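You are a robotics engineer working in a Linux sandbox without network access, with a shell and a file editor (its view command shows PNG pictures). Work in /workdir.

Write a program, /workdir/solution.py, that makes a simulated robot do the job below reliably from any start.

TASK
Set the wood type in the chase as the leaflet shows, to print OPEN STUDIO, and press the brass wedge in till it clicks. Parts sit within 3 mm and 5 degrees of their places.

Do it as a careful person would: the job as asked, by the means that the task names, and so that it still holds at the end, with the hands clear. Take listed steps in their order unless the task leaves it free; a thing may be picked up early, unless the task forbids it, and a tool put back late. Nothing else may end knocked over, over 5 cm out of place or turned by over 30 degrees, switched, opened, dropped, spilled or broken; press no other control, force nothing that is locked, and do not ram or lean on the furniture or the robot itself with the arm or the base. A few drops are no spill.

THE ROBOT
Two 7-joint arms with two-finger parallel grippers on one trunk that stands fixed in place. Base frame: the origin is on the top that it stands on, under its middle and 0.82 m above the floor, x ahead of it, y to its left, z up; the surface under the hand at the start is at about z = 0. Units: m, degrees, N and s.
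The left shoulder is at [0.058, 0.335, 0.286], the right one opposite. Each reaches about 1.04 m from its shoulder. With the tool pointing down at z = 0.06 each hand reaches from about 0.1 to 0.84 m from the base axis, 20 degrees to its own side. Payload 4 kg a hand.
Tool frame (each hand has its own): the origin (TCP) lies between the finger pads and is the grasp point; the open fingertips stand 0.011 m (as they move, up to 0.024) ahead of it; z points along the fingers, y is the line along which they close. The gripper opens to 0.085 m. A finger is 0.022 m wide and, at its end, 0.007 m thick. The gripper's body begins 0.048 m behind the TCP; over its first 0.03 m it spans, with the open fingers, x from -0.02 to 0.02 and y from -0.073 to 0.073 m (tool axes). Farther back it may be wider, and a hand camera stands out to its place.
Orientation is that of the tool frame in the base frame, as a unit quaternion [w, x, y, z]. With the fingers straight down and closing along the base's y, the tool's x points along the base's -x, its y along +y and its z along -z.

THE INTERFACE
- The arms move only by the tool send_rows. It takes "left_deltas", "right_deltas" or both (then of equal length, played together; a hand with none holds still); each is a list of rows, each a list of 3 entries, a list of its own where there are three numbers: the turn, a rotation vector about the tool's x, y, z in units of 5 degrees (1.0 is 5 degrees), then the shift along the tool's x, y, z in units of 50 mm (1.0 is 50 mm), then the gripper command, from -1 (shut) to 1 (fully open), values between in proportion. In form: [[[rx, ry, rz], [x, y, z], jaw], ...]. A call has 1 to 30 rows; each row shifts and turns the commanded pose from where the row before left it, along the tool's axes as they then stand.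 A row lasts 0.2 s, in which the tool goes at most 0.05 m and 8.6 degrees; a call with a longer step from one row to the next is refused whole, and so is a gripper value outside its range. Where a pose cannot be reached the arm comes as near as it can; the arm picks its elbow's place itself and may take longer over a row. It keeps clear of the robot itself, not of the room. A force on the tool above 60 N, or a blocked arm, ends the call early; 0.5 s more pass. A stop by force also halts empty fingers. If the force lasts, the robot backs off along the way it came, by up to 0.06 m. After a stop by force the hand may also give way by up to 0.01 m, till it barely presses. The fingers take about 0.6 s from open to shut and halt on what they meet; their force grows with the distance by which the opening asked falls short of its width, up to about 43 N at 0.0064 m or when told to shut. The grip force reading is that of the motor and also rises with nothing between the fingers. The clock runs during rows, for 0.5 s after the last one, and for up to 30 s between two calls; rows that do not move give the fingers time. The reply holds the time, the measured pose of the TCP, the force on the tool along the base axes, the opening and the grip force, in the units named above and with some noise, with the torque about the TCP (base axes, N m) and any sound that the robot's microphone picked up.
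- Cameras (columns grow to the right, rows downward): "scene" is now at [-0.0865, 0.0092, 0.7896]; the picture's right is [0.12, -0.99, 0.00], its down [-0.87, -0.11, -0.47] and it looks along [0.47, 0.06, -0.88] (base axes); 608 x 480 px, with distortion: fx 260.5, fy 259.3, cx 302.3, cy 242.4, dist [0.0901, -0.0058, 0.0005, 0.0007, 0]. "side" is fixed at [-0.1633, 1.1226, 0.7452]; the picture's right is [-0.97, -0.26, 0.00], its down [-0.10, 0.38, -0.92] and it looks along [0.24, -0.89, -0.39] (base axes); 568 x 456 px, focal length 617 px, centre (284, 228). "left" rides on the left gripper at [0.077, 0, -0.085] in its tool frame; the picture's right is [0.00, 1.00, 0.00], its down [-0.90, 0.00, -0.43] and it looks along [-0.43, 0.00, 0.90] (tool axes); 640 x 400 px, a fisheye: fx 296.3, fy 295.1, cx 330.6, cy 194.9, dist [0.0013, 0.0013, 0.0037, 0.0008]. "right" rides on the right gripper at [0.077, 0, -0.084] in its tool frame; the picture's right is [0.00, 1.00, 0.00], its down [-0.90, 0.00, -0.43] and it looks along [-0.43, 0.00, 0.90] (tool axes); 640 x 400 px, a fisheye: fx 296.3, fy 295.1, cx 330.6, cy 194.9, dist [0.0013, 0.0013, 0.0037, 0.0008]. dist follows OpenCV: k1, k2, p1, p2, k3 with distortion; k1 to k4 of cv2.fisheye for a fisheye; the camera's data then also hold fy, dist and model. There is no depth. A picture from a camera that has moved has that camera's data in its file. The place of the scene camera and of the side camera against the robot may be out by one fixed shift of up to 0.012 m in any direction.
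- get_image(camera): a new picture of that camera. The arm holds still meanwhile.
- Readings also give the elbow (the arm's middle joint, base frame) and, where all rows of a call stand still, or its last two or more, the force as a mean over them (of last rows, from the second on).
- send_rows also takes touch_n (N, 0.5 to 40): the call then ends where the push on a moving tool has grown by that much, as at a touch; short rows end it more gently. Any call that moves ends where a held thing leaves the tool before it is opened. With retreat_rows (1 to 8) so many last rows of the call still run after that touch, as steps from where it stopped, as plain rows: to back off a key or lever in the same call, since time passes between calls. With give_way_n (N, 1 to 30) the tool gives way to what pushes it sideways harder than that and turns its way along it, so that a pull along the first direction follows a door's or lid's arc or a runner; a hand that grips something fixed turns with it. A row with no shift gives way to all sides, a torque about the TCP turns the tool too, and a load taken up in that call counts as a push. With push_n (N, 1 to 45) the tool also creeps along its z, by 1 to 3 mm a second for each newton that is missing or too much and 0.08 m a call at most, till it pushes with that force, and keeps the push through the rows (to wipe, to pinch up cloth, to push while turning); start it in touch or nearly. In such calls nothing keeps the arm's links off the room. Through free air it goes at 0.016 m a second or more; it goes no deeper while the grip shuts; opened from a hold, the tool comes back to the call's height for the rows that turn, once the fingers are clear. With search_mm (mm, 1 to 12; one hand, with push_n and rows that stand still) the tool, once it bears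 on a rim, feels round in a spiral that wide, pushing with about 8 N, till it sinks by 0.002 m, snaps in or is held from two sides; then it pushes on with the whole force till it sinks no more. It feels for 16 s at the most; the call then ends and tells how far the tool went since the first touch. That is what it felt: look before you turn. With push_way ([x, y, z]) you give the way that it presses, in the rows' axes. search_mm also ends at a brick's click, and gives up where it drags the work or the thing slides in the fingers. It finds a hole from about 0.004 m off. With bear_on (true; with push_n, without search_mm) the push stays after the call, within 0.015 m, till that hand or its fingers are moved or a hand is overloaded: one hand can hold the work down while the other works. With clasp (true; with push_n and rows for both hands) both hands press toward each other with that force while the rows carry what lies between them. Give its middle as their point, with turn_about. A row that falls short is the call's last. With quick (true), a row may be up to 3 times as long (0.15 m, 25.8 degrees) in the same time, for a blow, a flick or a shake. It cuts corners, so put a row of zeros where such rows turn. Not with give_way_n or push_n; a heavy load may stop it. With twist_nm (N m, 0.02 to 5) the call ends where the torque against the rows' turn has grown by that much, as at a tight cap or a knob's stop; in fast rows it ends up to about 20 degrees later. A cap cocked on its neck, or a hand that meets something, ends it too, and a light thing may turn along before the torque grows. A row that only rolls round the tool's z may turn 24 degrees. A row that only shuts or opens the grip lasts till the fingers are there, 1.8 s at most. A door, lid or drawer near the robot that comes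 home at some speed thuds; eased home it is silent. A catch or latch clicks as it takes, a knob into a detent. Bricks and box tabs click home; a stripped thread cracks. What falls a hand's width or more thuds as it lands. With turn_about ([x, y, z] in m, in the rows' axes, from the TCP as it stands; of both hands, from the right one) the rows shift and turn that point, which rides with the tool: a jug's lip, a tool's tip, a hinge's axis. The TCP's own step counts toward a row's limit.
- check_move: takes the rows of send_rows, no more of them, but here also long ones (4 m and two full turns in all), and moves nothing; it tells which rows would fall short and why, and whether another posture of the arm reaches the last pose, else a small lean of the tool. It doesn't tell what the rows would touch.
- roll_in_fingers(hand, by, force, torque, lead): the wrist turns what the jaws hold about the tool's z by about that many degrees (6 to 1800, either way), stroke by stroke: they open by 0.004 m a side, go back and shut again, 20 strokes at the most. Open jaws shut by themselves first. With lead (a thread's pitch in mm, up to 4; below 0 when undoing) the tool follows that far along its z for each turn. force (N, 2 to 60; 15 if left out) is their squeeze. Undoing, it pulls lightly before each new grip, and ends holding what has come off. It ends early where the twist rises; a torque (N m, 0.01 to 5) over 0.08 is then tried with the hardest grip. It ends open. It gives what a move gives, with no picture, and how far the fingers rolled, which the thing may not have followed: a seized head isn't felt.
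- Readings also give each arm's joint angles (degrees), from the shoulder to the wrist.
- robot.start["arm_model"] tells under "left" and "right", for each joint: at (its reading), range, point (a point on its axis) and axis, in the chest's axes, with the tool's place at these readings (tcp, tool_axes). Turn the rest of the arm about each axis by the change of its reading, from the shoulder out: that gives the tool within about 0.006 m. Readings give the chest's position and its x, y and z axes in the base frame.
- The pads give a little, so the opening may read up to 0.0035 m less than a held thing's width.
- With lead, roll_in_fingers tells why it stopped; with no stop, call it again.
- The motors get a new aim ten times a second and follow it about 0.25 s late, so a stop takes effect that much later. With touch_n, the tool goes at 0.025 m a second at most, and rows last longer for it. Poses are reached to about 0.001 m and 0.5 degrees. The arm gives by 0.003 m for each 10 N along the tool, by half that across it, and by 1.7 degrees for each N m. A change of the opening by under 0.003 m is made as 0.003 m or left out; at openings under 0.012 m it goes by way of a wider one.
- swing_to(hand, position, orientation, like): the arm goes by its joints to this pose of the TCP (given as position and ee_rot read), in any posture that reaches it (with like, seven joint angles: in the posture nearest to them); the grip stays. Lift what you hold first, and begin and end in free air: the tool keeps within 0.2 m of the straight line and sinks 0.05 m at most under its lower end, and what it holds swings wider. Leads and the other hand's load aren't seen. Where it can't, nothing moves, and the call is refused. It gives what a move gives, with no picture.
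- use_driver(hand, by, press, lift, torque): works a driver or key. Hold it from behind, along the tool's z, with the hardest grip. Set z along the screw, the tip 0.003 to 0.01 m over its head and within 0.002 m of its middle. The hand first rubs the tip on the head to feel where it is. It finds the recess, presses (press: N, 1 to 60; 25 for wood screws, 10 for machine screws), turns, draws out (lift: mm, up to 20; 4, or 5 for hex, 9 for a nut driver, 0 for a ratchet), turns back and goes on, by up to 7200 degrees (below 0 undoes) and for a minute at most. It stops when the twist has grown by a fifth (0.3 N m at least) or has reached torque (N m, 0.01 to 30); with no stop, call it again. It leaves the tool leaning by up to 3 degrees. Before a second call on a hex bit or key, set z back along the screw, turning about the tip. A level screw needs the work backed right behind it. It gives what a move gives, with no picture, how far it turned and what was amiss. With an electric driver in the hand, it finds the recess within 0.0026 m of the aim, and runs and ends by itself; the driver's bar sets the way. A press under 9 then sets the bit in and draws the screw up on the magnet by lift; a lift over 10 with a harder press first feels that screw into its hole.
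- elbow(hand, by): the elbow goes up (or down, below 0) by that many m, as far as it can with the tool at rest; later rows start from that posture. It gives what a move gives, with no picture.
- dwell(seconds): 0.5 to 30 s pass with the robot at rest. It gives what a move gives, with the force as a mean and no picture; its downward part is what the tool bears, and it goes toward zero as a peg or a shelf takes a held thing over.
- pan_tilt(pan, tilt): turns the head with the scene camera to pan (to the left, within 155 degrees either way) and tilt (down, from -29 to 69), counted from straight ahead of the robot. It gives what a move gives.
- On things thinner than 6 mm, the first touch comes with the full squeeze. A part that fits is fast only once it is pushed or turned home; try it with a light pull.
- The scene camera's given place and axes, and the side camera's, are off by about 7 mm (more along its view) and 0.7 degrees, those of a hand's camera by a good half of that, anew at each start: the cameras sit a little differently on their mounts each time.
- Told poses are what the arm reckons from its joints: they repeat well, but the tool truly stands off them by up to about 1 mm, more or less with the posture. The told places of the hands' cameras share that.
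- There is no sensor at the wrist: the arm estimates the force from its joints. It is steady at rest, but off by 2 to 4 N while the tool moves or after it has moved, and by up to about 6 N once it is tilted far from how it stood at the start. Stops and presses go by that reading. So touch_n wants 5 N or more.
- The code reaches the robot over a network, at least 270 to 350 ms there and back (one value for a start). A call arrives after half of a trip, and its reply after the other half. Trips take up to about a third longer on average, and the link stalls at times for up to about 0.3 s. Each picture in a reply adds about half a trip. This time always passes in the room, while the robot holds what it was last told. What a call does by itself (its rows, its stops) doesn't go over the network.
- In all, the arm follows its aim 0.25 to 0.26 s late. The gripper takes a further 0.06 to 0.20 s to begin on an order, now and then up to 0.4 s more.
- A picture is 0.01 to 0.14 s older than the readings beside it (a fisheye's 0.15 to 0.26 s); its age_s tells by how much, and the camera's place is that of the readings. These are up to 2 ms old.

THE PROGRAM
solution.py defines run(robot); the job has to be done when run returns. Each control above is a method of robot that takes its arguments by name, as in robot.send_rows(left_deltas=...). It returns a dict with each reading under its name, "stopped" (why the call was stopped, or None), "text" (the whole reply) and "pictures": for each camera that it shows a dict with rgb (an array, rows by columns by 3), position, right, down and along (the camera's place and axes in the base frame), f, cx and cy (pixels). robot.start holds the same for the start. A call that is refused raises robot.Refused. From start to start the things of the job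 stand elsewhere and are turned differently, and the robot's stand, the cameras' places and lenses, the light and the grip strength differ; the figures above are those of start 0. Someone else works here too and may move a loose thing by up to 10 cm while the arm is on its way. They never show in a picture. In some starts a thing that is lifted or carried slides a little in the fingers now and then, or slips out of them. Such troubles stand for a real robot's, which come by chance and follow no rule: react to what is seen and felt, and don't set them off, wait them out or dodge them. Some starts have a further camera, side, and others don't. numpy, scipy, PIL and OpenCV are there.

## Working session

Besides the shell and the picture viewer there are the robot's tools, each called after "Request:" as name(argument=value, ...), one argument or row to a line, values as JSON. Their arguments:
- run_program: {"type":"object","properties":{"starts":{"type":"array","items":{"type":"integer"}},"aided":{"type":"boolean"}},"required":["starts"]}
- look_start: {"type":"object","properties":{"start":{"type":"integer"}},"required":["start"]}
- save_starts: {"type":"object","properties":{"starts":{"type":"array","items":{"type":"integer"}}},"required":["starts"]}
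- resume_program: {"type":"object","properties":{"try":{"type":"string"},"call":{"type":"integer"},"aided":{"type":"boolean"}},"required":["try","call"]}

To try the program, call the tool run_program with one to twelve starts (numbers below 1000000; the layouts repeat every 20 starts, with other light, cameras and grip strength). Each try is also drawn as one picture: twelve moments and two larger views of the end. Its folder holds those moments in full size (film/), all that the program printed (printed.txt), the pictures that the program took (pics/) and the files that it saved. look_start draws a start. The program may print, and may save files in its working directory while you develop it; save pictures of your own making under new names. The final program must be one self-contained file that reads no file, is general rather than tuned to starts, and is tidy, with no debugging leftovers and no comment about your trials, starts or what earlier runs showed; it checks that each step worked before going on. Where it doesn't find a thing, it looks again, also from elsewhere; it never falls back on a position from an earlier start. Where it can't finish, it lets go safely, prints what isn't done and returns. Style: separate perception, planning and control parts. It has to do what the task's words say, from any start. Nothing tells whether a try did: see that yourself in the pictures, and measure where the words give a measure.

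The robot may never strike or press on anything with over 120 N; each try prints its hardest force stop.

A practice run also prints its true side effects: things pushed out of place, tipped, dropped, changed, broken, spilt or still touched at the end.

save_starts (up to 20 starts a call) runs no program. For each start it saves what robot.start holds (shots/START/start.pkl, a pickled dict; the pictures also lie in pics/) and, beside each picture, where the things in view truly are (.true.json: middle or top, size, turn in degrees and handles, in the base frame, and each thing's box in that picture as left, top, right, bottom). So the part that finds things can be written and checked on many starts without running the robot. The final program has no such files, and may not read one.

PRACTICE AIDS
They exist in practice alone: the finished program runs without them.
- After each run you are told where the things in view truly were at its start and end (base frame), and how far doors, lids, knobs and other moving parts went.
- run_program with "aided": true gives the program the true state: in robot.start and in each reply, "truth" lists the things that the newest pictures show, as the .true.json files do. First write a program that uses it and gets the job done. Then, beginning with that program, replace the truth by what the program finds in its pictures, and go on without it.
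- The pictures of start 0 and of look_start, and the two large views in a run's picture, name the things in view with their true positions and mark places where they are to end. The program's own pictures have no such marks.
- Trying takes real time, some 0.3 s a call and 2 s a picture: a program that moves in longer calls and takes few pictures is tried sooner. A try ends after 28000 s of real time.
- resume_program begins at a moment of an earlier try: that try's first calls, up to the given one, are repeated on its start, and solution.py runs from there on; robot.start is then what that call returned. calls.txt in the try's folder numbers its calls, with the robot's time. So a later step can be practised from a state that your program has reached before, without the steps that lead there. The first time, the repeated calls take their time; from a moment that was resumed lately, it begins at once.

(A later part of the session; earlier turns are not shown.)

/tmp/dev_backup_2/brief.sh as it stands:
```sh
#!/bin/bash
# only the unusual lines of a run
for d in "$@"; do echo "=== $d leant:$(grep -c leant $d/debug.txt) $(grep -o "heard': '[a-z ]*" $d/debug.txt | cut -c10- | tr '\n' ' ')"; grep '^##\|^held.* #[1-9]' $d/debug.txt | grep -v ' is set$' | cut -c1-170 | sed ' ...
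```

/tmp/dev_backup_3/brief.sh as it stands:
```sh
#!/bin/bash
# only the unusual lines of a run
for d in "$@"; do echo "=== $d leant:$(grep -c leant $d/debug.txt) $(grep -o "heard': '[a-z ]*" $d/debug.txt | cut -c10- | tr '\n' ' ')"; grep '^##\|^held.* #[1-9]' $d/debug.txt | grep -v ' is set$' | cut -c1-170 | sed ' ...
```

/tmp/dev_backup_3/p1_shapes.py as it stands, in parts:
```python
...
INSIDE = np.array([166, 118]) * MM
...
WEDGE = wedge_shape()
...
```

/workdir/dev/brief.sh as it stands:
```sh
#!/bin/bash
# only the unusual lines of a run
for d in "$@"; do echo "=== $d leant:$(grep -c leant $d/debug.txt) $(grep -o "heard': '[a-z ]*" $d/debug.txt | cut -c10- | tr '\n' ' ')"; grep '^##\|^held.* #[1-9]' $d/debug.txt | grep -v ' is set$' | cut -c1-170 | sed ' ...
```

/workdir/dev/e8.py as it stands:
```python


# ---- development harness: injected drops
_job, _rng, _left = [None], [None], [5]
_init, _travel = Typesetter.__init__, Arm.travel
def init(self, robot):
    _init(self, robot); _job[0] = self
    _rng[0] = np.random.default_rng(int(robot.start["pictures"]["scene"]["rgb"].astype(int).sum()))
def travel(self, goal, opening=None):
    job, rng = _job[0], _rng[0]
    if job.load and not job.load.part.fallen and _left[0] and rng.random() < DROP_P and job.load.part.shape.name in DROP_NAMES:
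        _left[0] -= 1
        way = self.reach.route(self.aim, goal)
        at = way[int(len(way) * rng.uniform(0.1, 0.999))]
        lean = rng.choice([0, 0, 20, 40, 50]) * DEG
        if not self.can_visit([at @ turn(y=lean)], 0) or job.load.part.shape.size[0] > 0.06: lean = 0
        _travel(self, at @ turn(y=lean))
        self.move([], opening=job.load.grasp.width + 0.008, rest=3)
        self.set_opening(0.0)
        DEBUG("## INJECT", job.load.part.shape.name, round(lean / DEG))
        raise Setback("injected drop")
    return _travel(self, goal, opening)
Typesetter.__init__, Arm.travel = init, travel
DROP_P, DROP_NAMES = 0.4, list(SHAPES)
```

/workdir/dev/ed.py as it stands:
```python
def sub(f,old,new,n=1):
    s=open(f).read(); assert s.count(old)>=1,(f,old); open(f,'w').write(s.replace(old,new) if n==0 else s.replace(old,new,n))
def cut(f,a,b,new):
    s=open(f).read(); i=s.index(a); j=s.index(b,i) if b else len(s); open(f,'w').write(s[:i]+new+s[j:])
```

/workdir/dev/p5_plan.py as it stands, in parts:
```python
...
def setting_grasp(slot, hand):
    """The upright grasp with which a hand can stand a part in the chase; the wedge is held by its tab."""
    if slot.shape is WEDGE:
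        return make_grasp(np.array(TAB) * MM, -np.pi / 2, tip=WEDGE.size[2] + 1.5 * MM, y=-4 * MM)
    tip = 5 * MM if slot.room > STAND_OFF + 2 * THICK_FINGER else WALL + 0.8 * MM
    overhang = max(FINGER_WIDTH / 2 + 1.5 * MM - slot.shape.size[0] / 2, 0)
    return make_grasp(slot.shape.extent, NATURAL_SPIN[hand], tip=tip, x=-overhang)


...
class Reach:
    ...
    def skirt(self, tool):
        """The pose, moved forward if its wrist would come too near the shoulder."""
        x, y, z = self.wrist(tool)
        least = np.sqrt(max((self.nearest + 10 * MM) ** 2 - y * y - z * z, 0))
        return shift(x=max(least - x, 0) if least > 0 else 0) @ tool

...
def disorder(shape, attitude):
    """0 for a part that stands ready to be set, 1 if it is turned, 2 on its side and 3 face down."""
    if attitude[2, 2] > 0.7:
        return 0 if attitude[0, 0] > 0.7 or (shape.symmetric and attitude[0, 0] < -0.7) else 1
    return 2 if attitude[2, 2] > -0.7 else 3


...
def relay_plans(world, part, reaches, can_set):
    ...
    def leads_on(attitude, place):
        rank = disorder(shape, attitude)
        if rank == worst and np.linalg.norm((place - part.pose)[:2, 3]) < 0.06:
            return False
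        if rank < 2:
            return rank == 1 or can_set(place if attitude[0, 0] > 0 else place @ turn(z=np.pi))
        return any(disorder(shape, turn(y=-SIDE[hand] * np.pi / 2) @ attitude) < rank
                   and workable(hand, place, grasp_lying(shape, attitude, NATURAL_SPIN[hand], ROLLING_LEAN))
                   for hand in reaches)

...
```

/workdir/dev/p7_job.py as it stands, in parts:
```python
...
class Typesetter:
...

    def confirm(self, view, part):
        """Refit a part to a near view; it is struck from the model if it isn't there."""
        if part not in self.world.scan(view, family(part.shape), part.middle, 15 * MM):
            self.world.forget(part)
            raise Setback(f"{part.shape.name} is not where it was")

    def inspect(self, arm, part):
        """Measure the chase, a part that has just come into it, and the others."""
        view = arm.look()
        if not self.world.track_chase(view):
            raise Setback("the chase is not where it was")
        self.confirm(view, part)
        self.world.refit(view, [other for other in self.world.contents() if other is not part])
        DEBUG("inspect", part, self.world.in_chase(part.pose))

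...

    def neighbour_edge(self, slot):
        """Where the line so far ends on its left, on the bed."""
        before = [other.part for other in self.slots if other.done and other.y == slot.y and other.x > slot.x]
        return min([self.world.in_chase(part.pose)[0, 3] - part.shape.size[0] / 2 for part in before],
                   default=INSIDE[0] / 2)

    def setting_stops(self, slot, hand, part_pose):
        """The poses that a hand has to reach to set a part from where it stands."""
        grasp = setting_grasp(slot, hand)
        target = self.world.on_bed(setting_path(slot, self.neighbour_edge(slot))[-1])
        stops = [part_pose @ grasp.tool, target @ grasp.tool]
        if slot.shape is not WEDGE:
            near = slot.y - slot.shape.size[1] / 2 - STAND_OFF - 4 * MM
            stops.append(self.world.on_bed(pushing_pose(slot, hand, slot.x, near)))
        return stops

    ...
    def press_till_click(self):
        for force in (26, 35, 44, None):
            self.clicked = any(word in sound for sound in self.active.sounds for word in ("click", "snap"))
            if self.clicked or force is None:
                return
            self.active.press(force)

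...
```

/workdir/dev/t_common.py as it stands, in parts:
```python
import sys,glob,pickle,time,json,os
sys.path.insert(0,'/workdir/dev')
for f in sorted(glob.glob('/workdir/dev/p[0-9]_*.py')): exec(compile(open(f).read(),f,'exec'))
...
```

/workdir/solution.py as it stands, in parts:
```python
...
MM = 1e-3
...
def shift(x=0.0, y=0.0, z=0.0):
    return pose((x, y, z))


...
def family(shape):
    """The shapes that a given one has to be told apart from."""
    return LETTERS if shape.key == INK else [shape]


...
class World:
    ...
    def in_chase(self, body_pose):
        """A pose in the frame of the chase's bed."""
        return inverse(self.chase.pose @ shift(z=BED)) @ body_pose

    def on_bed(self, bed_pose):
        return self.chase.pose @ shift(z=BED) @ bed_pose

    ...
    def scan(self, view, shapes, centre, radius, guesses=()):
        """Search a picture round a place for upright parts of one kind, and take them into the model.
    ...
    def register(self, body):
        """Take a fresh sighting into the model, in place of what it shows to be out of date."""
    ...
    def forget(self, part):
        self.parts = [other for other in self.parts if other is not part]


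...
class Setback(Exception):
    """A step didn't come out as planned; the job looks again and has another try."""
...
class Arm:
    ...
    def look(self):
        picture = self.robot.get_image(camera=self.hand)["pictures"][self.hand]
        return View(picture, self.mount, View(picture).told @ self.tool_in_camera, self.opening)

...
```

View /workdir/pics/v.png

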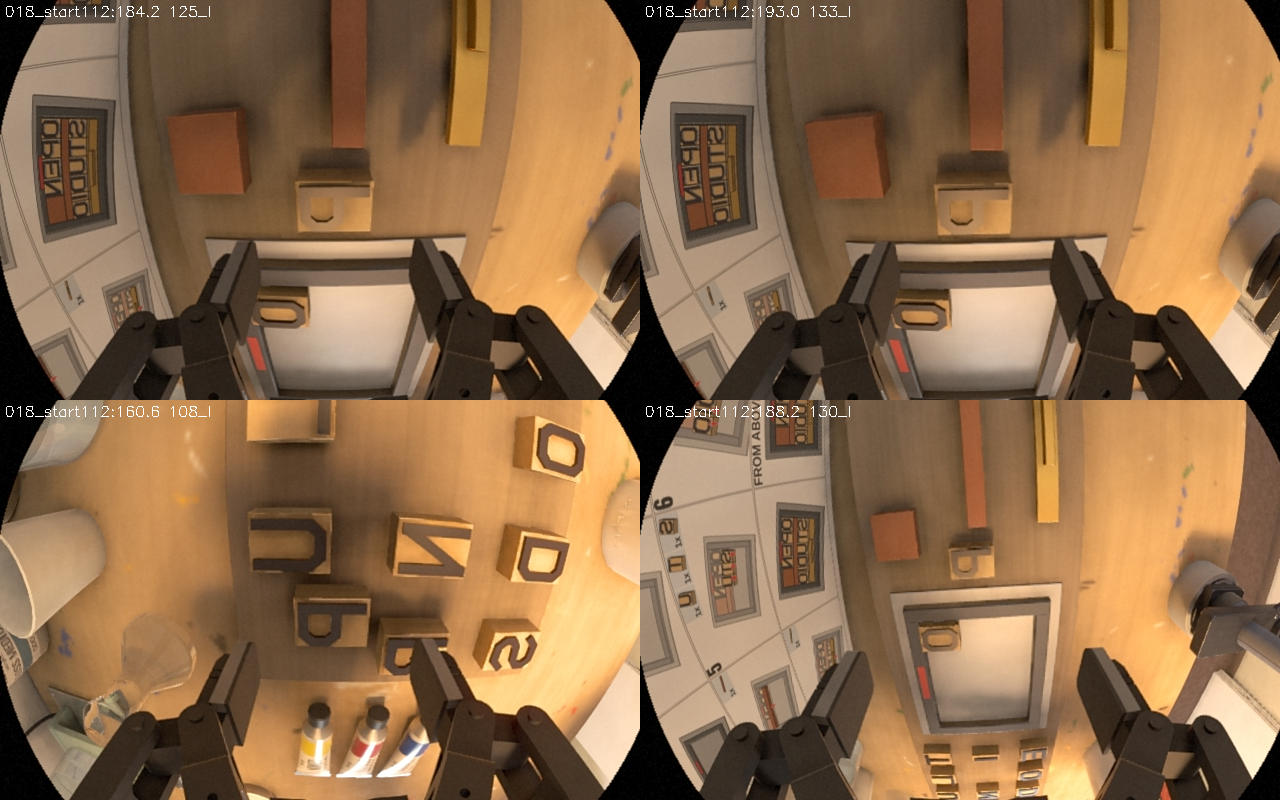

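```bash
cd /workdir/runs; a=$(grep -n "INJECT N 0" 018_start112/debug.txt | tail -1 | cut -d: -f1); b=$(grep -n "fingers missed N" 018_start112/debug.txt | cut -d: -f1); sed -n "$a,$((b+25))p" 018_start112/debug.txt | grep -v '^check\|r0.00$' | cut -c1-130 | head -90; cat ../dev/p4_fallen.py
```

```text
## INJECT N 0
## another try: injected drop
move 577.3 l [319.2, 118.4, 126.9] e[-0.2, 0.4, -0.1] F[-0.1, 0.5, -2.0] w0.0    J[-11, 61, -93, 121, 63, 78, -21] E[0.42, 0.41, 0
## N has slipped out of the fingers
move 579.6 l [327.6, 114.4, 179.5] e[-0.2, 0.1, 0.6] F[0.4, 0.9, -0.9] w85.2    J[-14, 50, -92, 115, 52, 76, -48] E[0.36, 0.42, 0.
move 581.2 l [327.9, 114.5, 179.3] e[0.1, 0.2, 0.4] F[-0.1, 0.7, -0.9] w85.2 elbow -0.064   J[-12, 60, -101, 115, 59, 87, -57] E[0
move 582.9 l [332.7, 111.9, 209.9] e[-0.1, -0.2, -0.1] F[0.0, -0.7, -1.0] w85.2    J[-14, 54, -100, 111, 53, 85, -74] E[0.38, 0.42
move 586.0 l [322.6, 105.7, 226.3] e[0.4, 0.4, 0.8] F[1.2, 0.7, -1.4] w85.2    J[-9, 62, -111, 110, 57, 98, -32] E[0.42, 0.4, 0.49
move 587.6 l [322.2, 105.6, 225.4] e[-0.0, 0.3, -0.1] F[1.1, 0.2, 1.1] w85.2 elbow 0.065   J[-13, 52, -101, 109, 51, 87, -24] E[0.
move 589.0 l [319.1, 103.5, 230.0] e[-0.1, 0.1, 0.0] F[0.6, 0.8, -0.2] w85.2    J[-12, 54, -104, 109, 52, 90, -12] E[0.39, 0.41, 0
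move 591.8 l [311.1, 108.7, 219.2] e[-0.5, 0.5, 0.3] F[1.0, 0.3, 1.2] w85.2    J[-9, 63, -111, 112, 57, 97, 16] E[0.42, 0.4, 0.48]
move 593.4 l [311.3, 108.6, 219.4] e[-0.3, 0.4, 0.5] F[0.8, -0.2, -0.3] w85.2 elbow 0.066   J[-13, 53, -102, 112, 51, 86, 24] E[0.
move 595.3 l [305.0, 112.3, 210.2] e[-0.6, 0.2, 0.2] F[1.0, 0.6, -0.2] w85.2    J[-11, 59, -107, 114, 55, 91, 47] E[0.41, 0.41, 0.
refit T [-156.3 73.2 -4.0] yaw -0.07 tilt 0.0 s1.00
refit I [-161.8 7.8 -4.1] yaw -12.97 tilt 0.0 s0.96
refit O [67.5 40.0 0.0] yaw 0.55 tilt 0.0 s0.95
refit P [37.3 39.7 0.0] yaw 0.59 tilt 0.0 s1.00
refit E [7.1 39.2 0.0] yaw 0.41 tilt 0.0 s0.84
box 3 [319.2 118.7  39.9] 0.75
hit N [318.7 117.9 29.8] yaw 94.96 tilt 0.0 s0.97 ncc0.00 r1.48
hit E [338.3 83.6 30.0] yaw -85.73 tilt 0.0 s0.89 ncc0.00 r1.38
hit N [318.6 117.9 29.8] yaw 95.66 tilt 0.0 s0.96 ncc0.63 r1.39
move 609.8 l [317.9, 115.9, 151.4] e[-1.0, 0.2, -0.3] F[1.0, 1.3, 1.5] w80.0    J[-11, 52, -94, 125, 65, 74, 4] E[0.38, 0.41, 0.55
move 611.3 l [318.8, 115.8, 151.5] e[-0.1, 0.1, -0.2] F[0.3, 1.4, 1.6] w80.0 elbow -0.055   J[-10, 60, -101, 125, 68, 84, 0] E[0.4
move 613.4 l [328.5, 119.0, 95.2] e[-1.3, 0.4, 0.2] F[0.7, 0.1, -0.4] w80.0    J[-2, 58, -86, 132, 80, 77, -41] E[0.41, 0.35, 0.51
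chase [299.3 89.0 26.0] yaw -86.52 tilt 0.0 s0.96
hit E [338.1 83.9 29.9] yaw -85.74 tilt 0.0 s0.91 ncc0.00 r1.42
hit N [318.5 118.3 30.2] yaw -85.57 tilt 0.0 s0.92 ncc0.00 r1.06
refit P [37.7 38.8 0.1] yaw 0.70 tilt 0.0 s0.88
refit E [7.4 38.4 -0.0] yaw 0.78 tilt 0.0 s0.91
inspect N [-28.1 20.9 0.2] yaw 0.95 tilt 0.0
move 615.3 l [329.8, 119.0, 80.8] e[-0.6, 0.0, 0.5] F[1.0, 0.4, -0.3] w80.0    J[-1, 60, -84, 132, 82, 76, -43] E[0.42, 0.35, 0.5]
move 617.1 l [331.0, 119.1, 59.9] e[0.6, 0.1, -0.4] F[-0.9, -0.4, 1.7] w80.0 {'touch_n': 7}   J[0, 62, -80, 134, 86, 75, -45] E[0.
move 619.6 l [352.4, 120.3, 59.9] e[0.3, 0.0, -0.4] F[-1.5, 0.3, -0.5] w80.0 {'touch_n': 7}   J[-2, 63, -80, 131, 87, 75, -40] E[0
move 621.4 l [349.3, 120.3, 95.0] e[0.2, 0.2, 0.0] F[-0.6, 0.3, -1.9] w80.0    J[-4, 59, -86, 130, 80, 76, -37] E[0.42, 0.37, 0.51
chase [299.2 88.5 25.9] yaw -86.56 tilt 0.0 s0.94
hit E [337.9 83.5 30.0] yaw -85.55 tilt 0.0 s0.86 ncc0.00 r1.47
hit N [335.8 118.7 30.2] yaw -85.92 tilt 0.0 s0.90 ncc0.00 r1.20
refit P [37.8 38.7 0.1] yaw 0.80 tilt 0.0 s0.91
refit E [7.4 38.4 0.1] yaw 0.96 tilt 0.0 s0.86
inspect N [-27.9 38.4 0.3] yaw 0.65 tilt 0.0
## N is set
move 625.1 l [378.5, -80.5, 105.2] e[0.0, 0.1, 0.2] F[0.1, -0.2, -0.5] w64.0    J[17, 70, -83, 86, 69, 84, -14] E[0.44, 0.23, 0.44
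hit spacer [378.0 -81.7 26.0] yaw -86.69 tilt 0.0 s0.96 ncc0.00 r1.04
hit spacer [378.0 -81.6 25.9] yaw 93.66 tilt 0.0 s0.96 ncc0.84 r0.96
move 627.3 l [378.1, -81.5, 79.6] e[0.1, 0.2, -0.0] F[1.2, 0.7, 1.0] w54.0    J[17, 71, -80, 87, 71, 82, -15] E[0.44, 0.22, 0.43]
move 629.3 l [378.4, -81.7, 53.5] e[0.4, -0.0, -0.1] F[0.7, 0.0, 0.8] w54.0 {'touch_n': 7}   J[17, 74, -79, 88, 73, 80, -16] E[0.4
move 631.1 l [378.4, -81.8, 53.9] e[0.4, -0.1, 0.3] F[0.8, -0.2, 1.1] w40.0    J[17, 74, -79, 88, 73, 80, -16] E[0.45, 0.22, 0.41]
move 632.7 l [378.6, -81.5, 105.4] e[0.6, 0.2, 0.4] F[-0.1, -0.2, -0.1] w40.0    J[17, 69, -82, 86, 69, 84, -14] E[0.44, 0.23, 0.4
move 635.2 l [317.0, 159.6, 104.7] e[0.0, -0.0, -0.3] F[-0.3, -0.7, -0.4] w40.0    J[-17, 64, -94, 127, 67, 78, -22] E[0.41, 0.45,
held spacer [1.0, -0.0, -2.3, -0.0, -0.1, -0.0] s0.64 #0
chase [299.9 88.7 26.1] yaw -86.49 tilt 0.0 s0.87
move 637.2 l [316.8, 160.4, 91.1] e[-0.7, -0.4, -1.0] F[1.3, -0.5, 0.9] w40.0    J[-17, 65, -92, 128, 69, 76, -23] E[0.42, 0.45, 0
move 639.1 l [318.0, 160.1, 73.5] e[0.5, -0.7, -0.1] F[0.6, 1.1, 1.2] w40.0 {'touch_n': 7}   J[-16, 67, -89, 129, 72, 75, -24] E[0
move 640.5 l [318.9, 149.5, 74.3] e[0.7, -0.4, 0.7] F[1.2, 2.8, -1.2] w40.0 {'touch_n': 7}   J[-14, 67, -89, 128, 72, 75, -24] E[0
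move 641.6 l [318.4, 150.7, 74.1] e[0.3, -0.2, 0.5] F[0.5, 2.3, -0.1] w40.0 {'touch_n': 7}   J[-14, 67, -89, 128, 72, 75, -24] E[0
move 643.3 l [318.5, 150.6, 60.7] e[0.4, -0.3, 1.0] F[0.6, 0.9, 3.5] w40.0 {'touch_n': 7}   J[-13, 68, -87, 128, 74, 74, -26] E[0.
move 645.0 l [318.5, 150.5, 59.6] e[0.4, -0.4, -0.1] F[1.2, 0.9, 1.4] w42.8    J[-13, 68, -87, 128, 74, 74, -26] E[0.44, 0.43, 0.4
move 646.5 l [318.2, 150.7, 81.9] e[0.1, -0.2, 0.2] F[0.6, 1.1, -1.2] w42.8    J[-14, 66, -90, 127, 71, 76, -24] E[0.43, 0.44, 0.4
move 648.9 l [300.0, 73.6, 220.2] e[0.1, -0.1, 0.2] F[1.3, 0.8, 0.2] w85.2    J[-5, 54, -101, 109, 53, 88, -17] E[0.39, 0.37, 0.54
chase [299.5 89.1 26.0] yaw -86.46 tilt 0.0 s0.95
hit T [362.4 249.4 26.0] yaw -86.38 tilt 0.0 s1.00 ncc0.00 r1.55
hit O [214.0 305.4 26.2] yaw -87.50 tilt 0.0 s0.83 ncc0.00 r1.43
hit L [360.1 314.4 26.4] yaw -87.40 tilt 0.0 s0.75 ncc0.00 r1.30
hit I [296.9 250.8 26.0] yaw -99.21 tilt 0.0 s0.96 ncc0.00 r1.18
hit O [342.6 23.8 30.1] yaw -86.09 tilt 0.0 s1.00 ncc0.00 r1.48
hit P [340.5 53.9 30.2] yaw -85.75 tilt 0.0 s0.88 ncc0.00 r1.43
hit E [338.1 83.8 30.1] yaw -85.59 tilt 0.0 s0.70 ncc0.00 r1.14
hit T [362.4 249.3 26.1] yaw -88.00 tilt 0.0 s1.00 ncc0.85 r1.46
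hit T [353.4 248.9 26.0] yaw 92.25 tilt 0.0 s0.89 ncc0.74 r1.28
hit P [340.5 53.9 30.1] yaw -86.46 tilt 0.0 s0.86 ncc0.69 r1.35
hit O [342.5 23.8 30.1] yaw 92.50 tilt 0.0 s0.98 ncc0.69 r1.39
hit D [342.5 23.9 30.1] yaw -87.71 tilt 0.0 s0.91 ncc0.67 r1.31
hit D [342.5 23.8 30.1] yaw 92.27 tilt 0.0 s0.86 ncc0.64 r1.24
hit I [294.2 251.2 26.1] yaw 80.52 tilt 0.0 s1.00 ncc0.62 r1.22
hit U [342.6 23.8 30.1] yaw 92.55 tilt 0.0 s0.84 ncc0.60 r1.17
hit U [363.2 238.8 26.1] yaw 91.47 tilt 0.0 s0.69 ncc0.59 r1.20
hit U [361.8 259.1 26.2] yaw 91.26 tilt 0.0 s0.53 ncc0.58 r1.05
hit U [353.9 238.5 26.1] yaw -88.29 tilt 0.0 s0.68 ncc0.56 r1.14
hit L [342.8 88.9 30.2] yaw 1.99 tilt 0.0 s0.62 ncc0.50 r1.08
hit spacer [317.8 150.6 30.7] yaw -86.05 tilt 0.0 s0.78 ncc0.00 r0.86
hit spacer [317.8 151.5 29.7] yaw 95.06 tilt 0.0 s0.76 ncc0.82 r0.76
move 654.5 l [291.2, 211.3, 220.0] e[-0.3, 0.7, -0.0] F[1.4, -0.9, 0.1] w85.2    J[-31, 57, -116, 123, 49, 91, -11] E[0.35, 0.52, 
move 656.1 l [291.4, 210.7, 220.2] e[-0.1, 0.1, 0.2] F[0.6, 0.5, 0.4] w85.2 elbow 0.061   J[-36, 48, -110, 123, 45, 81, -1] E[0.3,
move 657.7 l [285.1, 313.8, 220.1] e[-0.1, 0.5, 0.1] F[0.8, -0.8, 0.0] w85.2    J[-57, 56, -121, 128, 45, 89, 10] E[0.24, 0.63, 0.
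hit T [364.2 248.6 26.1] yaw -86.23 tilt 0.0 s1.00 ncc0.00 r1.53
hit U [356.4 378.8 26.0] yaw -86.33 tilt 0.0 s1.00 ncc0.00 r1.55
hit R [280.3 439.3 26.1] yaw -86.52 tilt 0.0 s1.00 ncc0.00 r1.54
hit S [208.1 434.9 26.1] yaw -86.17 tilt 0.0 s1.00 ncc0.00 r1.54
hit O [216.0 304.6 26.1] yaw -87.08 tilt 0.0 s0.99 ncc0.00 r1.45
# ======================================================================================
# Perception: a part that has fallen and may lie any way up
# ======================================================================================

BOX_EDGES = np.array([(a, b) for a, b in itertools.combinations(range(8), 2)
                      if np.abs(CORNERS[a] - CORNERS[b]).sum() == 1])
HALF_TURNS = [np.eye(4), turn(z=np.pi), turn(x=np.pi), turn(y=np.pi)]


class EdgeMap:
    """The edges in a picture that no known thing explains, laid onto a level plane, by direction."""
    CELL, SIDE, DIRECTIONS = 0.7 * MM, 0.36, 12

    def __init__(self, view, centre, known):
        self.eye = view.eye
        points = grid(self.SIDE, self.SIDE, self.CELL) + [centre[0], centre[1], BOARD_TOP + 15 * MM]
        self.corner = points[0, 0]
        picture = cv2.GaussianBlur(np.log(view.colours(view.project(points)) + 4), (0, 0), 1)
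        down, right = np.gradient(picture, axis=(0, 1))
        change = np.stack([np.linalg.norm(down * np.cos(angle) - right * np.sin(angle), axis=2)
                           for angle in np.arange(self.DIRECTIONS) * np.pi / self.DIRECTIONS])
        change = np.maximum(change - 1.5 * np.roll(change, self.DIRECTIONS // 2, axis=0), 0)
        self.strength = (change / (change + 0.04) * (1 - self.explained(view, known, change.shape))).astype(np.float32)
        self.strength[:, ~view.sees(points.reshape(-1, 3)).reshape(points.shape[:2])] = 0.2
        self.spread = self.strength

    def cells(self, points):
        """Where on the plane points are seen, as column and row."""
        sight = points - self.eye
        on_plane = self.eye[:2] + sight[..., :2] * (self.corner[2] - self.eye[2]) / sight[..., 2:]
        return ((on_plane - self.corner[:2]) / self.CELL).astype(np.float32)

    def index(self, cells, along):
        """The entries for edges that run through the cells in the given directions."""
        direction = np.rint(np.arctan2(along[..., 1], along[..., 0]) / np.pi * self.DIRECTIONS).astype(int)
        column, row = np.moveaxis(np.clip(cells + 0.5, 0, self.SIDE / self.CELL - 1).astype(int), -1, 0)
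        return direction % self.DIRECTIONS, row, column

    def explained(self, view, known, size):
        marks = np.zeros(size, np.float32)
        for body in known:
            points = transform(body.pose, body.shape.points)
            shows = cast(view.eye, unit(points - view.eye), known)[0] > np.linalg.norm(points - view.eye, axis=1) - MM
            points, tangents = points[shows], body.shape.tangents[shows] @ body.pose[:3, :3].T
            marks[self.index(self.cells(points), self.cells(points + tangents * MM) - self.cells(points))] = 0.8
        return maximum_filter(marks, 5, mode="wrap")

    def soften(self, tolerance):
        """Let edges count that are off by about the tolerance."""
        cells = tolerance / self.CELL
        self.spread = gaussian_filter(maximum_filter(self.strength, (1, 1 + 2 * int(cells), 1 + 2 * int(cells))),
                                      (0, 0.7 * cells, 0.7 * cells))

    def agreement(self, size, centres, axes):
        """The mean strength along the visible edges of many boxes of one size."""
        corners = self.cells(centres[:, None] + (CORNERS * size) @ axes.transpose(0, 2, 1))
        start, along = corners[:, BOX_EDGES[:, 0]], corners[:, BOX_EDGES[:, 1]] - corners[:, BOX_EDGES[:, 0]]
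        eye = ((self.eye - centres)[:, None] @ axes) / size
        weight = (eye * CORNERS[BOX_EDGES].sum(axis=1) > 0.5).any(axis=2) * np.linalg.norm(along, axis=2)
        shares = np.linspace(0.1, 0.9, 4 if size.max() < 0.05 else 9, dtype=np.float32)[:, None, None, None]
        strength = self.spread[self.index(start + shares * along, along)].mean(axis=0)
        return (strength * weight).sum(axis=1) / weight.sum(axis=1)


def resting_boxes(world, size, centre, radius, count, random):
    """Random boxes with one axis level, half of them lying flat, each let down onto what is there."""
    roll = np.where(random.random(count) < 0.4, random.integers(2, size=count) / 2, random.random(count)) * np.pi
    axes = Rotation.from_euler("xz", np.c_[roll, random.random(count) * np.pi]).as_matrix()
    order = (np.arange(3) + random.integers(3, size=(count, 1))) % 3
    axes = np.take_along_axis(axes, order[:, None], axis=2).astype(np.float32)
    places = random.uniform(-radius, radius, (count, 2))

    side = 2 * radius + np.linalg.norm(size) + 4 * MM
    ground = grid(side, side, MM) + [centre[0], centre[1], 0]
    above = np.array([centre[0], centre[1], 20.0])
    rays = unit(ground.reshape(-1, 3) - above)
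    heights = above[2] + cast(above, rays, world.bodies())[0] * rays[:, 2]
    heights = np.maximum(heights, BOARD_TOP * world.on_board(ground.reshape(-1, 3))).reshape(ground.shape[:2])
    heights = minimum_filter(heights, 7)
    lowest = np.full(count, -np.inf)
    for point in itertools.product(np.linspace(-0.5, 0.5, 5), repeat=3):
        if np.abs(point).max() == 0.5:
            offset = axes @ (point * size).astype(np.float32)
            column, row = np.rint((places + offset[:, :2]) / MM).astype(int).T + len(heights) // 2
            lowest = np.maximum(lowest, heights[row, column] - offset[:, 2])
    return np.c_[places + centre[:2], lowest + MM], axes


def find_box(world, views, size, centre, radius):
    """The pose of a box of a given size that lies anyhow round a place, or None.

    Many resting boxes are tried against the edges in all views; the best are shaken till they fit.
    """
    random = np.random.default_rng(0)
    maps = [EdgeMap(view, centre, world.bodies()) for view in views]
    turning_radii = np.sqrt(size @ size - size ** 2) / 2

    def agreement(centres, axes):
        batches = [slice(first, first + 5000) for first in range(0, len(centres), 5000)]
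        return np.concatenate([np.mean([edges.agreement(size, centres[batch], axes[batch]) for edges in maps], axis=0)
                               for batch in batches])

    centres, axes = resting_boxes(world, size, centre, radius, int(5e4 + 4e7 * radius ** 2), random)
    for kept, tolerance, shakes in ((4000, 2.2 * MM, 14), (600, 1.4 * MM, 40), (60, 0.6 * MM, 150)):
        for edges in maps:
            edges.soften(tolerance)
        scores = agreement(centres, axes)
        best = np.argsort(-scores)[:kept]
        centres, axes, scores = centres[best], axes[best], scores[best]
        for _ in range(shakes):
            steps = random.normal(size=(kept, 6)) * tolerance * random.random((kept, 1))
            moved, turned = centres + steps[:, :3], axes @ Rotation.from_rotvec(steps[:, 3:] / turning_radii).as_matrix()
            trial, lowest = agreement(moved, turned), moved[:, 2] - np.abs(turned[:, 2]) @ size / 2
            better = (trial > scores) & (lowest > BOARD_TOP * world.on_board(moved) - 2.5 * MM)
            centres[better], axes[better], scores[better] = moved[better], turned[better], trial[better]
    best = np.argmax(scores)
    DEBUG("box", len(views), np.round(centres[best] * 1e3, 1), np.round(scores[best], 2))
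    return pose(centres[best], Rotation.from_matrix(axes[best]).as_matrix()) if scores[best] > 0.48 else None


def find_fallen(world, views, shape, centre, radius):
    """A part of a shape that the model lacks, however it lies; None if the views show none.

    Upright letters that turn up on the way are taken into the model.
    """
    for _ in range(4):
        box = find_box(world, views, shape.size, centre, radius)
        if box is None:
            return None
        ways_up = [Body(shape, box @ flip @ shift(z=-shape.size[2] / 2), fallen=True) for flip in HALF_TURNS]
        ways_up.sort(key=lambda body: tilt(body.pose))
        standing = recognise(world, views, ways_up[0])
        if standing is None:
            DEBUG("relief", [(round(tilt(b.pose) / DEG), round(sum(relief_shows(v, b, world.bodies()) for v in views))) for b in ways_up])
            return max(ways_up, key=lambda body: sum(relief_shows(view, body, world.bodies()) for view in views))
        if standing.shape is shape:
            return standing
    return None


def recognise(world, views, body):
    """The upright part that stands where a body seems to lie flat on the floor, or None."""
    floor = world.floor(body.middle)
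    if tilt(body.pose) < 15 * DEG and abs(body.pose[2, 3] - floor) < 4 * MM:
        for view in views:
            guess = Body(body.shape, level(body.pose, floor))
            for part in world.scan(view, family(body.shape), body.middle, 8 * MM, [guess]):
                if part in world.near(body.middle, 12 * MM):
                    return part
    return None


def relief_shows(view, body, others):
    """Above 0 as far as a picture shows the body's relief where it would be, below as far as it doesn't."""
    points = (grid(0.07, 0.07, MM) + body.middle).reshape(-1, 3)
    rays = unit(points - view.eye)
    depth, material = cast(view.eye, rays, [body])
    free = (depth <= cast(view.eye, rays, [*others, *view.screens])[0]) & view.covers(view.project(points))
    height = transform(inverse(body.pose), view.eye + rays * np.minimum(depth, 1)[:, None])[:, 2] - body.shape.size[2]
    relief = free & np.isfinite(depth) & (height > 0.1 * MM)
    ground = free & (material == body.shape.ground)
    face = ground & (np.abs(height) < 0.1 * MM) & np.isfinite(depth)
    if not (relief.any() and ground.any()):
        return 0.0
    contrast = key_contrast(view, body.shape, points[None])[0]
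    contrast -= np.median(contrast[face if face.sum() > 15 else ground])
    return np.clip(contrast[relief] - 0.3, -0.3, 0.3).sum()
```

```bash
cd /workdir/dev; cat ed.py; cat p1_shapes.py | sed -n 1,157p | grep -n "SHAPES\|TAB\|INSIDE\|WALL_TOP\|BED\|strip\|wedge\|spacer" | head -30
cat > /tmp/e1.py <<'EOF'
import sys; sys.path.insert(0,'/workdir/dev')
from ed import *
cut('p7_job.py','    def confirm(self, view, part):','    def inspect(self, arm, part):','''    def confirm(self, view, part):
        """Refit a part to a near view, or to one from aside, as gloss can hide it; else it is forgotten."""
        arm, start = self.active, self.active.aim
        for aside in (None, (-0.055, 0.03), (0, -0.06)):
            if aside:
                arm.travel(arm.reach.skirt(start @ shift(*aside, -0.02)))
                view = arm.look()
            self.world.register(part)
            if part in self.world.scan(view, family(part.shape), part.middle, 15 * MM):
                return arm.travel(start) if aside else None
        self.world.forget(part)
        raise Setback(f"{part.shape.name} is not where it was")

''')
cut('p7_job.py','    def neighbour_edge(self, slot):','    def setting_stops(','''    def line_before(self, slot):
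        return [other for other in self.slots if other.done and other.y == slot.y and other.x > slot.x]

    def neighbour_edge(self, slot):
        """Where the line so far ends on its left, on the bed."""
        return min([self.world.in_chase(other.part.pose)[0, 3] - other.shape.size[0] / 2
                    for other in self.line_before(slot)], default=INSIDE[0] / 2)

''')
sub('p7_job.py','''        if slot.shape is WEDGE:
            self.press_till_click()
''','''        for other in self.line_before(slot):        # their gaps have been closed up
            place = self.world.in_chase(other.part.pose)
            other.part.pose = self.world.on_bed(shift(other.x - place[0, 3]) @ place)
        if slot.shape is WEDGE:
            self.press_till_click()
''')
sub('p5_plan.py','''        if rank == worst and np.linalg.norm((place - part.pose)[:2, 3]) < 0.06:
''','''        if rank >= disorder(shape, present) and np.linalg.norm((place - part.pose)[:2, 3]) < 0.06:
''')
EOF
python3 /tmp/e1.py; git diff --stat 2>/dev/null; sed -n '/def confirm/,/def review/p' p7_job.py; cat p[0-9]_*.py debug.py e8.py > ../solution.py; python3 -c "import sys; sys.dont_write_bytecode=True; sys.path.insert(0,'/workdir'); import solution"
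```

```text
def sub(f,old,new,n=1):
    s=open(f).read(); assert s.count(old)>=1,(f,old); open(f,'w').write(s.replace(old,new) if n==0 else s.replace(old,new,n))
def cut(f,a,b,new):
    s=open(f).read(); i=s.index(a); j=s.index(b,i) if b else len(s); open(f,'w').write(s[:i]+new+s[j:])
12:BED = 4 * MM                    # the bed of the chase and the top of its walls, over its foot
13:WALL_TOP = 15 * MM
14:INSIDE = np.array([166, 118]) * MM
17:TAB = (60, 8, 22.5)             # length, width and top of the wedge's handle, in mm
122:def wedge_shape():
125:              prism(BRASS, rectangle(*TAB[:2]), 12.5, TAB[2])]
126:    return Shape("wedge", solids, (164, 20, 12.5), BRASS, BOARD, symmetric=True, spacing=2)
148:SPACER = spacing_shape("spacer", 44, 40)
149:STRIP = spacing_shape("strip", 165, 16)
150:WEDGE = wedge_shape()
151:SHAPES = {shape.name: shape for shape in LETTERS + [SPACER, STRIP, WEDGE]}
155:LINES = (("O", "P", "E", "N", "spacer"), ("strip",), ("S", "T", "U", "D", "I", "O"), ("wedge",))
    def confirm(self, view, part):
        """Refit a part to a near view, or to one from aside, as gloss can hide it; else it is forgotten."""
        arm, start = self.active, self.active.aim
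        for aside in (None, (-0.055, 0.03), (0, -0.06)):
            if aside:
                arm.travel(arm.reach.skirt(start @ shift(*aside, -0.02)))
                view = arm.look()
            self.world.register(part)
            if part in self.world.scan(view, family(part.shape), part.middle, 15 * MM):
                return arm.travel(start) if aside else None
        self.world.forget(part)
        raise Setback(f"{part.shape.name} is not where it was")

    def inspect(self, arm, part):
        """Measure the chase, a part that has just come into it, and the others."""
        view = arm.look()
        if not self.world.track_chase(view):
            raise Setback("the chase is not where it was")
        self.confirm(view, part)
        self.world.refit(view, [other for other in self.world.contents() if other is not part])
        DEBUG("inspect", part, self.world.in_chase(part.pose))

    def review(self):
```

Request:
run_program(
  starts=[29,101],
  aided=true,
)

```text
start 29: the program ran to its end; ended at 1410 s after 827 calls; force stops 0; side effects: none; picture: runs/020_start29/film.png
truly, at the start (base frame, m): type chase middle [0.252, 0.097, 0.034], turned -92.0 degrees; letter o block middle [0.259, 0.317, 0.038], turned -92.0 degrees; letter p block middle [0.336, 0.444, 0.038], turned -92.0 degrees; letter e block middle [0.185, 0.254, 0.038], turned -92.0 degrees; letter n block middle [0.261, 0.382, 0.038], turned -92.0 degrees; letter s block middle [0.192, 0.449, 0.038], turned -92.0 degrees; letter t block middle [0.329, 0.249, 0.038], turned -92.0 degrees; letter u block middle [0.333, 0.379, 0.038], turned -92.0 degrees; letter d block middle [0.189, 0.384, 0.038], turned -92.0 degrees; letter i block middle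 [0.257, 0.252, 0.038], turned -92.0 degrees; letter o block middle [0.187, 0.319, 0.038], turned -92.0 degrees; end spacer middle [0.316, -0.08, 0.036], turned -92.0 degrees; spacing strip middle [0.238, -0.163, 0.036], turned -92.0 degrees; locking wedge middle [0.173, -0.161, 0.037], turned -92.0 degrees; washing beaker middle [0.556, 0.665, 0.11], turned -90.0 degrees; brush washer start button middle [0.473, 0.627, 0.028], slid to -0.0 (shut 0.0, open 0.004)
truly, at the end (base frame, m): type chase middle [0.252, 0.096, 0.034], turned -92.0 degrees; letter o block middle [0.289, 0.027, 0.042], turned -92.0 degrees; letter p block middle [0.29, 0.057, 0.042], turned -92.0 degrees; letter e block middle [0.291, 0.087, 0.042], turned -92.0 degrees; letter n block middle [0.292, 0.117, 0.042], turned -92.0 degrees; letter s block middle [0.233, 0.029, 0.042], turned -92.0 degrees; letter t block middle [0.233, 0.059, 0.042], turned -92.0 degrees; letter u block middle [0.235, 0.089, 0.042], turned -92.0 degrees; letter d block middle [0.235, 0.119, 0.042], turned -92.0 degrees; letter i block middle [0.236, 0.141, 0.042], turned -92.0 degrees; letter o block middle [0.236, 0.163, 0.042], turned 88.0 degrees; end spacer middle [0.293, 0.154, 0.04], turned -92.0 degrees; spacing strip middle [0.263, 0.096, 0.04], turned -92.0 degrees; locking wedge middle [0.203, 0.098, 0.042], turned -92.0 degrees; paint tube middle [0.188, 0.592, 0.011], turned 91.0 degrees; paint tube middle [0.236, 0.592, 0.011], turned 91.0 degrees
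truly, parts that move: brush washer start button slides from 0 (shut) to 4 (open) mm: -0 at the start, -0 to -0 on the way, -0 at the end; hair dryer power switch turns from 0 (shut) to 50 (open) degrees: -0 at the start, -0 to -0 on the way, -0 at the end
O is set
P is set
another try: injected drop
E has slipped out of the fingers
E lies tilted by 88 degrees
moving E to a better place
another try: the right arm stopped on its way: it fell short
E is set
moving N to a better place
N is set
another try: injected drop
spacer has slipped out of the fingers
spacer lies tilted by 2 degrees
moving spacer to a better place
another try: injected drop
spacer has slipped out of the fingers
moving spacer to a better place
another try: the right arm stopped on its way: stopped in row 9 (right hand): the arm was blocked; the commanded pose is now the measured one
moving spacer to a better place
another try: the right arm stopped on its way: it fell short
another try: the right arm stopped on its way: it fell short
moving spacer to a better place
spacer is set
strip is set
moving S to a better place
S is set
T is set
U is set
moving D to a better place
D is set
I is set
moving O to a better place
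O is set
OPEN STUDIO is set and the wedge has clicked home

start 101: the program ran to its end; ended at 1451 s after 827 calls; force stops 0; side effects: none; picture: runs/020_start101/film.png
truly, at the start (base frame, m): type chase middle [0.292, 0.147, 0.034], turned -89.0 degrees; letter o block middle [0.288, 0.367, 0.038], turned -89.0 degrees; letter p block middle [0.358, 0.498, 0.038], turned -89.0 degrees; letter e block middle [0.217, 0.301, 0.038], turned -89.0 degrees; letter n block middle [0.287, 0.432, 0.038], turned -89.0 degrees; letter s block middle [0.214, 0.496, 0.038], turned -89.0 degrees; letter t block middle [0.361, 0.303, 0.038], turned -89.0 degrees; letter u block middle [0.359, 0.433, 0.038], turned -89.0 degrees; letter d block middle [0.215, 0.431, 0.038], turned -89.0 degrees; letter i block middle [0.289, 0.302, 0.038], turned -89.0 degrees; letter o block middle [0.216, 0.366, 0.038], turned -89.0 degrees; end spacer middle [0.365, -0.027, 0.036], turned -89.0 degrees; spacing strip middle [0.291, -0.113, 0.036], turned -89.0 degrees; locking wedge middle [0.226, -0.114, 0.037], turned -89.0 degrees; type setting leaflet middle [0.518, 0.001, 0.143], turned -84.0 degrees; filbert brush middle [0.648, 0.403, 0.144], turned 126.0 degrees
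truly, at the end (base frame, m): type chase middle [0.292, 0.147, 0.034], turned -89.0 degrees; letter o block middle [0.332, 0.08, 0.042], turned -89.0 degrees; letter p block middle [0.331, 0.11, 0.042], turned -89.0 degrees; letter e block middle [0.331, 0.14, 0.042], turned -89.0 degrees; letter n block middle [0.33, 0.17, 0.042], turned -89.0 degrees; letter s block middle [0.276, 0.079, 0.042], turned -89.0 degrees; letter t block middle [0.275, 0.109, 0.042], turned -89.0 degrees; letter u block middle [0.275, 0.139, 0.042], turned -89.0 degrees; letter d block middle [0.274, 0.169, 0.042], turned -89.0 degrees; letter i block middle [0.274, 0.191, 0.042], turned -89.0 degrees; letter o block middle [0.274, 0.213, 0.042], turned -89.0 degrees; end spacer middle [0.33, 0.208, 0.04], turned -89.0 degrees; spacing strip middle [0.303, 0.147, 0.04], turned -89.0 degrees; locking wedge middle [0.243, 0.146, 0.042], turned -89.0 degrees; tube cap middle [0.238, 0.571, 0.021], turned 91.0 degrees; paint tube middle [0.238, 0.642, 0.011], turned 91.0 degrees
moving O to a better place
another try: injected drop
O has slipped out of the fingers
O is set
P is set
E is set
another try: injected drop
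N has slipped out of the fingers
N lies tilted by 89 degrees
moving N to a better place
another try: the fingers met something beside N
moving N to a better place
another try: injected drop
N has slipped out of the fingers
another try: injected drop
N has slipped out of the fingers
N lies tilted by 132 degrees
moving N to a better place
N lies tilted by 88 degrees
moving N to a better place
N is set
another try: injected drop
spacer has slipped out of the fingers
spacer is set
strip is set
moving S to a better place
S is set
T is set
U is set
moving D to a better place
D is set
I is set
moving O to a better place
O is set
OPEN STUDIO is set and the wedge has clicked home
```

```bash
cd /workdir/runs; ../dev/brief.sh 020_start29 020_start101 | grep ===; grep -n -B7 -A3 "right arm stopped" 020_start29/debug.txt | grep -v 'hit \|refit' | cut -c1-230 | sed 's/F\[[^]]*\]//'
```

```text
=== 020_start29 leant:8 snap 
=== 020_start101 leant:0 snap 
329-move 436.2 l [194.9, 489.4, 185.0] e[-0.2, 0.2, -0.8]  w84.9 elbow 0.059   J[-117, 47, -112, 134, 45, 74, 48] E[-0.09, 0.59, 0.58]
330-move 438.1 l [200.0, 620.2, 198.3] e[-0.0, 0.2, -1.7]  w84.9    J[-116, 62, -108, 116, 57, 92, 85] E[-0.11, 0.65, 0.49]
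331-check right every row is in reach
332-move 441.4 r [270.4, -351.8, 212.5] e[0.2, -0.5, -1.5]  w63.9    J[-107, 14, -111, 130, 16, 56, 121] E[0.02, -0.42, 0.7]
333-move 443.1 r [270.8, -352.0, 212.6] e[0.6, -0.7, -1.4]  w63.9 elbow -0.024   J[-94, 24, -108, 130, 26, 61, 105] E[0.04, -0.49, 0.67]
334-move 447.8 r [189.8, 209.6, 106.5] e[3.2, -0.9, -4.6]  w63.9    J[48, 61, -64, 78, 55, 75, 148] E[0.31, -0.07, 0.49]
335-move 449.2 r [189.8, 209.6, 106.5] e[3.2, -0.9, -4.6]  w63.9    J[47, 61, -64, 78, 55, 75, 148] E[0.31, -0.07, 0.49]
336:## another try: the right arm stopped on its way: it fell short
337-move 450.4 r [189.1, 209.9, 127.0] e[-0.7, 0.3, 0.0]  w63.9    J[47, 59, -65, 76, 53, 77, 149] E[0.31, -0.07, 0.51]
338-move 452.2 r [189.6, 209.8, 126.9] e[-0.2, 0.2, -0.1]  w63.9 elbow 0.025   J[50, 55, -56, 76, 46, 72, 153] E[0.29, -0.07, 0.53]
339-move 455.0 r [234.5, -101.1, 177.7] e[-0.4, 0.0, 0.4]  w84.9    J[3, 16, -59, 124, 19, 49, 117] E[0.17, -0.33, 0.69]
--
626-move 776.9 r [234.5, 56.5, 81.5] e[-0.6, -0.3, -0.5]  w58.3    J[26, 55, -68, 107, 59, 63, 60] E[0.37, -0.19, 0.53]
627-move 779.1 r [235.6, 56.4, 55.4] e[0.5, -0.4, -0.6]  w58.3 {'touch_n': 7}   J[27, 57, -65, 108, 62, 60, 58] E[0.38, -0.18, 0.52]
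628-move 780.9 r [235.8, 56.4, 55.8] e[0.7, -0.4, -0.2]  w44.3    J[27, 57, -65, 108, 62, 60, 58] E[0.38, -0.18, 0.52]
629-move 782.5 r [235.4, 56.1, 104.8] e[0.3, -0.7, -0.2]  w44.3    J[25, 53, -70, 106, 56, 65, 62] E[0.37, -0.2, 0.54]
630-check right every row is in reach
631-move 785.2 r [235.6, 56.6, 105.1] e[0.5, -0.2, 0.1]  w44.3 elbow 0.088   J[40, 37, -38, 106, 30, 47, 85] E[0.25, -0.18, 0.63]
632-move 788.0 r [293.3, -58.5, 117.2] e[7.7, 6.6, 12.2]  w44.3  stopped in row 9 (right hand): the arm was blocked; the commanded pose is now the measured one {'the right forearm leant on something, up to 35 N'
633:## another try: the right arm stopped on its way: stopped in row 9 (right hand): the arm was blocked; the commanded pose is now the measured one
634-move 789.1 r [293.0, -59.2, 125.5] e[-0.3, -0.7, -1.5]  w44.3   {'the right forearm leant on something, up to 8 N': '', 'stops so far': 1} J[2, 62, -52, 87, 9, 82, 126] E[0.43, -0.33, 0.49]
635-move 791.4 r [233.9, 56.2, 125.3] e[-1.2, -0.6, -1.7]  w44.3   {'the right forearm leant on something, up to 5 N': '', 'stops so far': 1} J[38, 35, -41, 105, 29, 51, 86] E[0.25, -0.19, 0.63]
636-move 792.8 r [235.1, 56.5, 80.4] e[-0.0, -0.3, -1.6]  w44.3   {'stops so far': 1} J[41, 40, -37, 108, 33, 44, 82] E[0.26, -0.16, 0.61]
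--
676-move 816.3 r [233.6, 55.1, 55.5] e[0.0, -0.8, -0.4]  w58.0 {'touch_n': 7}  {'stops so far': 1} J[28, 54, -61, 109, 59, 56, 60] E[0.36, -0.18, 0.53]
677-move 818.3 r [233.8, 55.2, 56.0] e[0.2, -0.7, 0.1]  w44.3   {'stops so far': 1} J[28, 54, -61, 109, 59, 56, 60] E[0.36, -0.18, 0.53]
678-move 819.9 r [233.5, 55.6, 105.5] e[-0.1, -0.3, 0.5]  w44.3   {'stops so far': 1} J[26, 50, -67, 106, 54, 62, 64] E[0.35, -0.2, 0.56]
679-check right every row is in reach
680-move 822.5 r [233.2, 55.7, 105.0] e[-0.4, -0.2, -0.0]  w44.3 elbow 0.074  {'stops so far': 1} J[40, 36, -38, 107, 30, 47, 85] E[0.25, -0.18, 0.63]
681-move 825.3 r [279.3, -27.3, 117.8] e[6.7, 7.6, 12.8]  w44.3   {'the right forearm leant on something, up to 57 N': '', 'hardest press of base, trunk or arm so far': '57 N', 'stops so far': 1} J[6, 63, -53, 8
682-move 826.8 r [279.5, -27.4, 117.5] e[6.9, 7.5, 12.5]  w44.3   {'the right forearm leant on something, up to 57 N': '', 'hardest press of base, trunk or arm so far': '57 N', 'stops so far': 1} J[6, 63, -53, 8
683:## another try: the right arm stopped on its way: it fell short
684-move 827.8 r [275.0, -29.8, 121.8] e[-4.5, -2.4, -5.2]  w44.3   {'the right forearm leant on something, up to 57 N': '', 'hardest press of base, trunk or arm so far': '57 N', 'stops so far': 1} J[6, 63, -53,
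685-move 829.3 r [275.3, -29.9, 121.9] e[-4.2, -2.5, -5.1]  w44.3   {'the right forearm leant on something, up to 33 N': '', 'hardest press of base, trunk or arm so far': '57 N', 'stops so far': 1} J[6, 63, -53, 
686-move 832.0 r [231.7, 50.9, 114.3] e[-1.9, -5.0, -7.6]  w44.3   {'the right forearm leant on something, up to 33 N': '', 'hardest press of base, trunk or arm so far': '57 N', 'stops so far': 1} J[39, 36, -39, 
687-move 833.4 r [231.8, 50.9, 114.2] e[-1.8, -5.0, -7.7]  w44.3   {'hardest press of base, trunk or arm so far': '57 N', 'stops so far': 1} J[39, 36, -39, 106, 27, 50, 87] E[0.26, -0.18, 0.63]
688:## another try: the right arm stopped on its way: it fell short
689-move 834.5 r [232.0, 51.0, 128.0] e[0.2, 0.1, 1.0]  w44.3   {'hardest press of base, trunk or arm so far': '57 N', 'stops so far': 1} J[38, 35, -40, 105, 26, 52, 88] E[0.25, -0.19, 0.63]
690-move 835.9 r [233.5, 56.2, 127.7] e[-0.1, 0.3, 0.7]  w44.3   {'hardest press of base, trunk or arm so far': '57 N', 'stops so far': 1} J[39, 34, -39, 105, 27, 50, 87] E[0.25, -0.19, 0.63]
691-move 837.6 r [233.5, 56.1, 81.8] e[-0.1, 0.2, -0.1]  w44.3   {'hardest press of base, trunk or arm so far': '57 N', 'stops so far': 1} J[42, 39, -36, 108, 32, 44, 83] E[0.26, -0.16, 0.62]
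```

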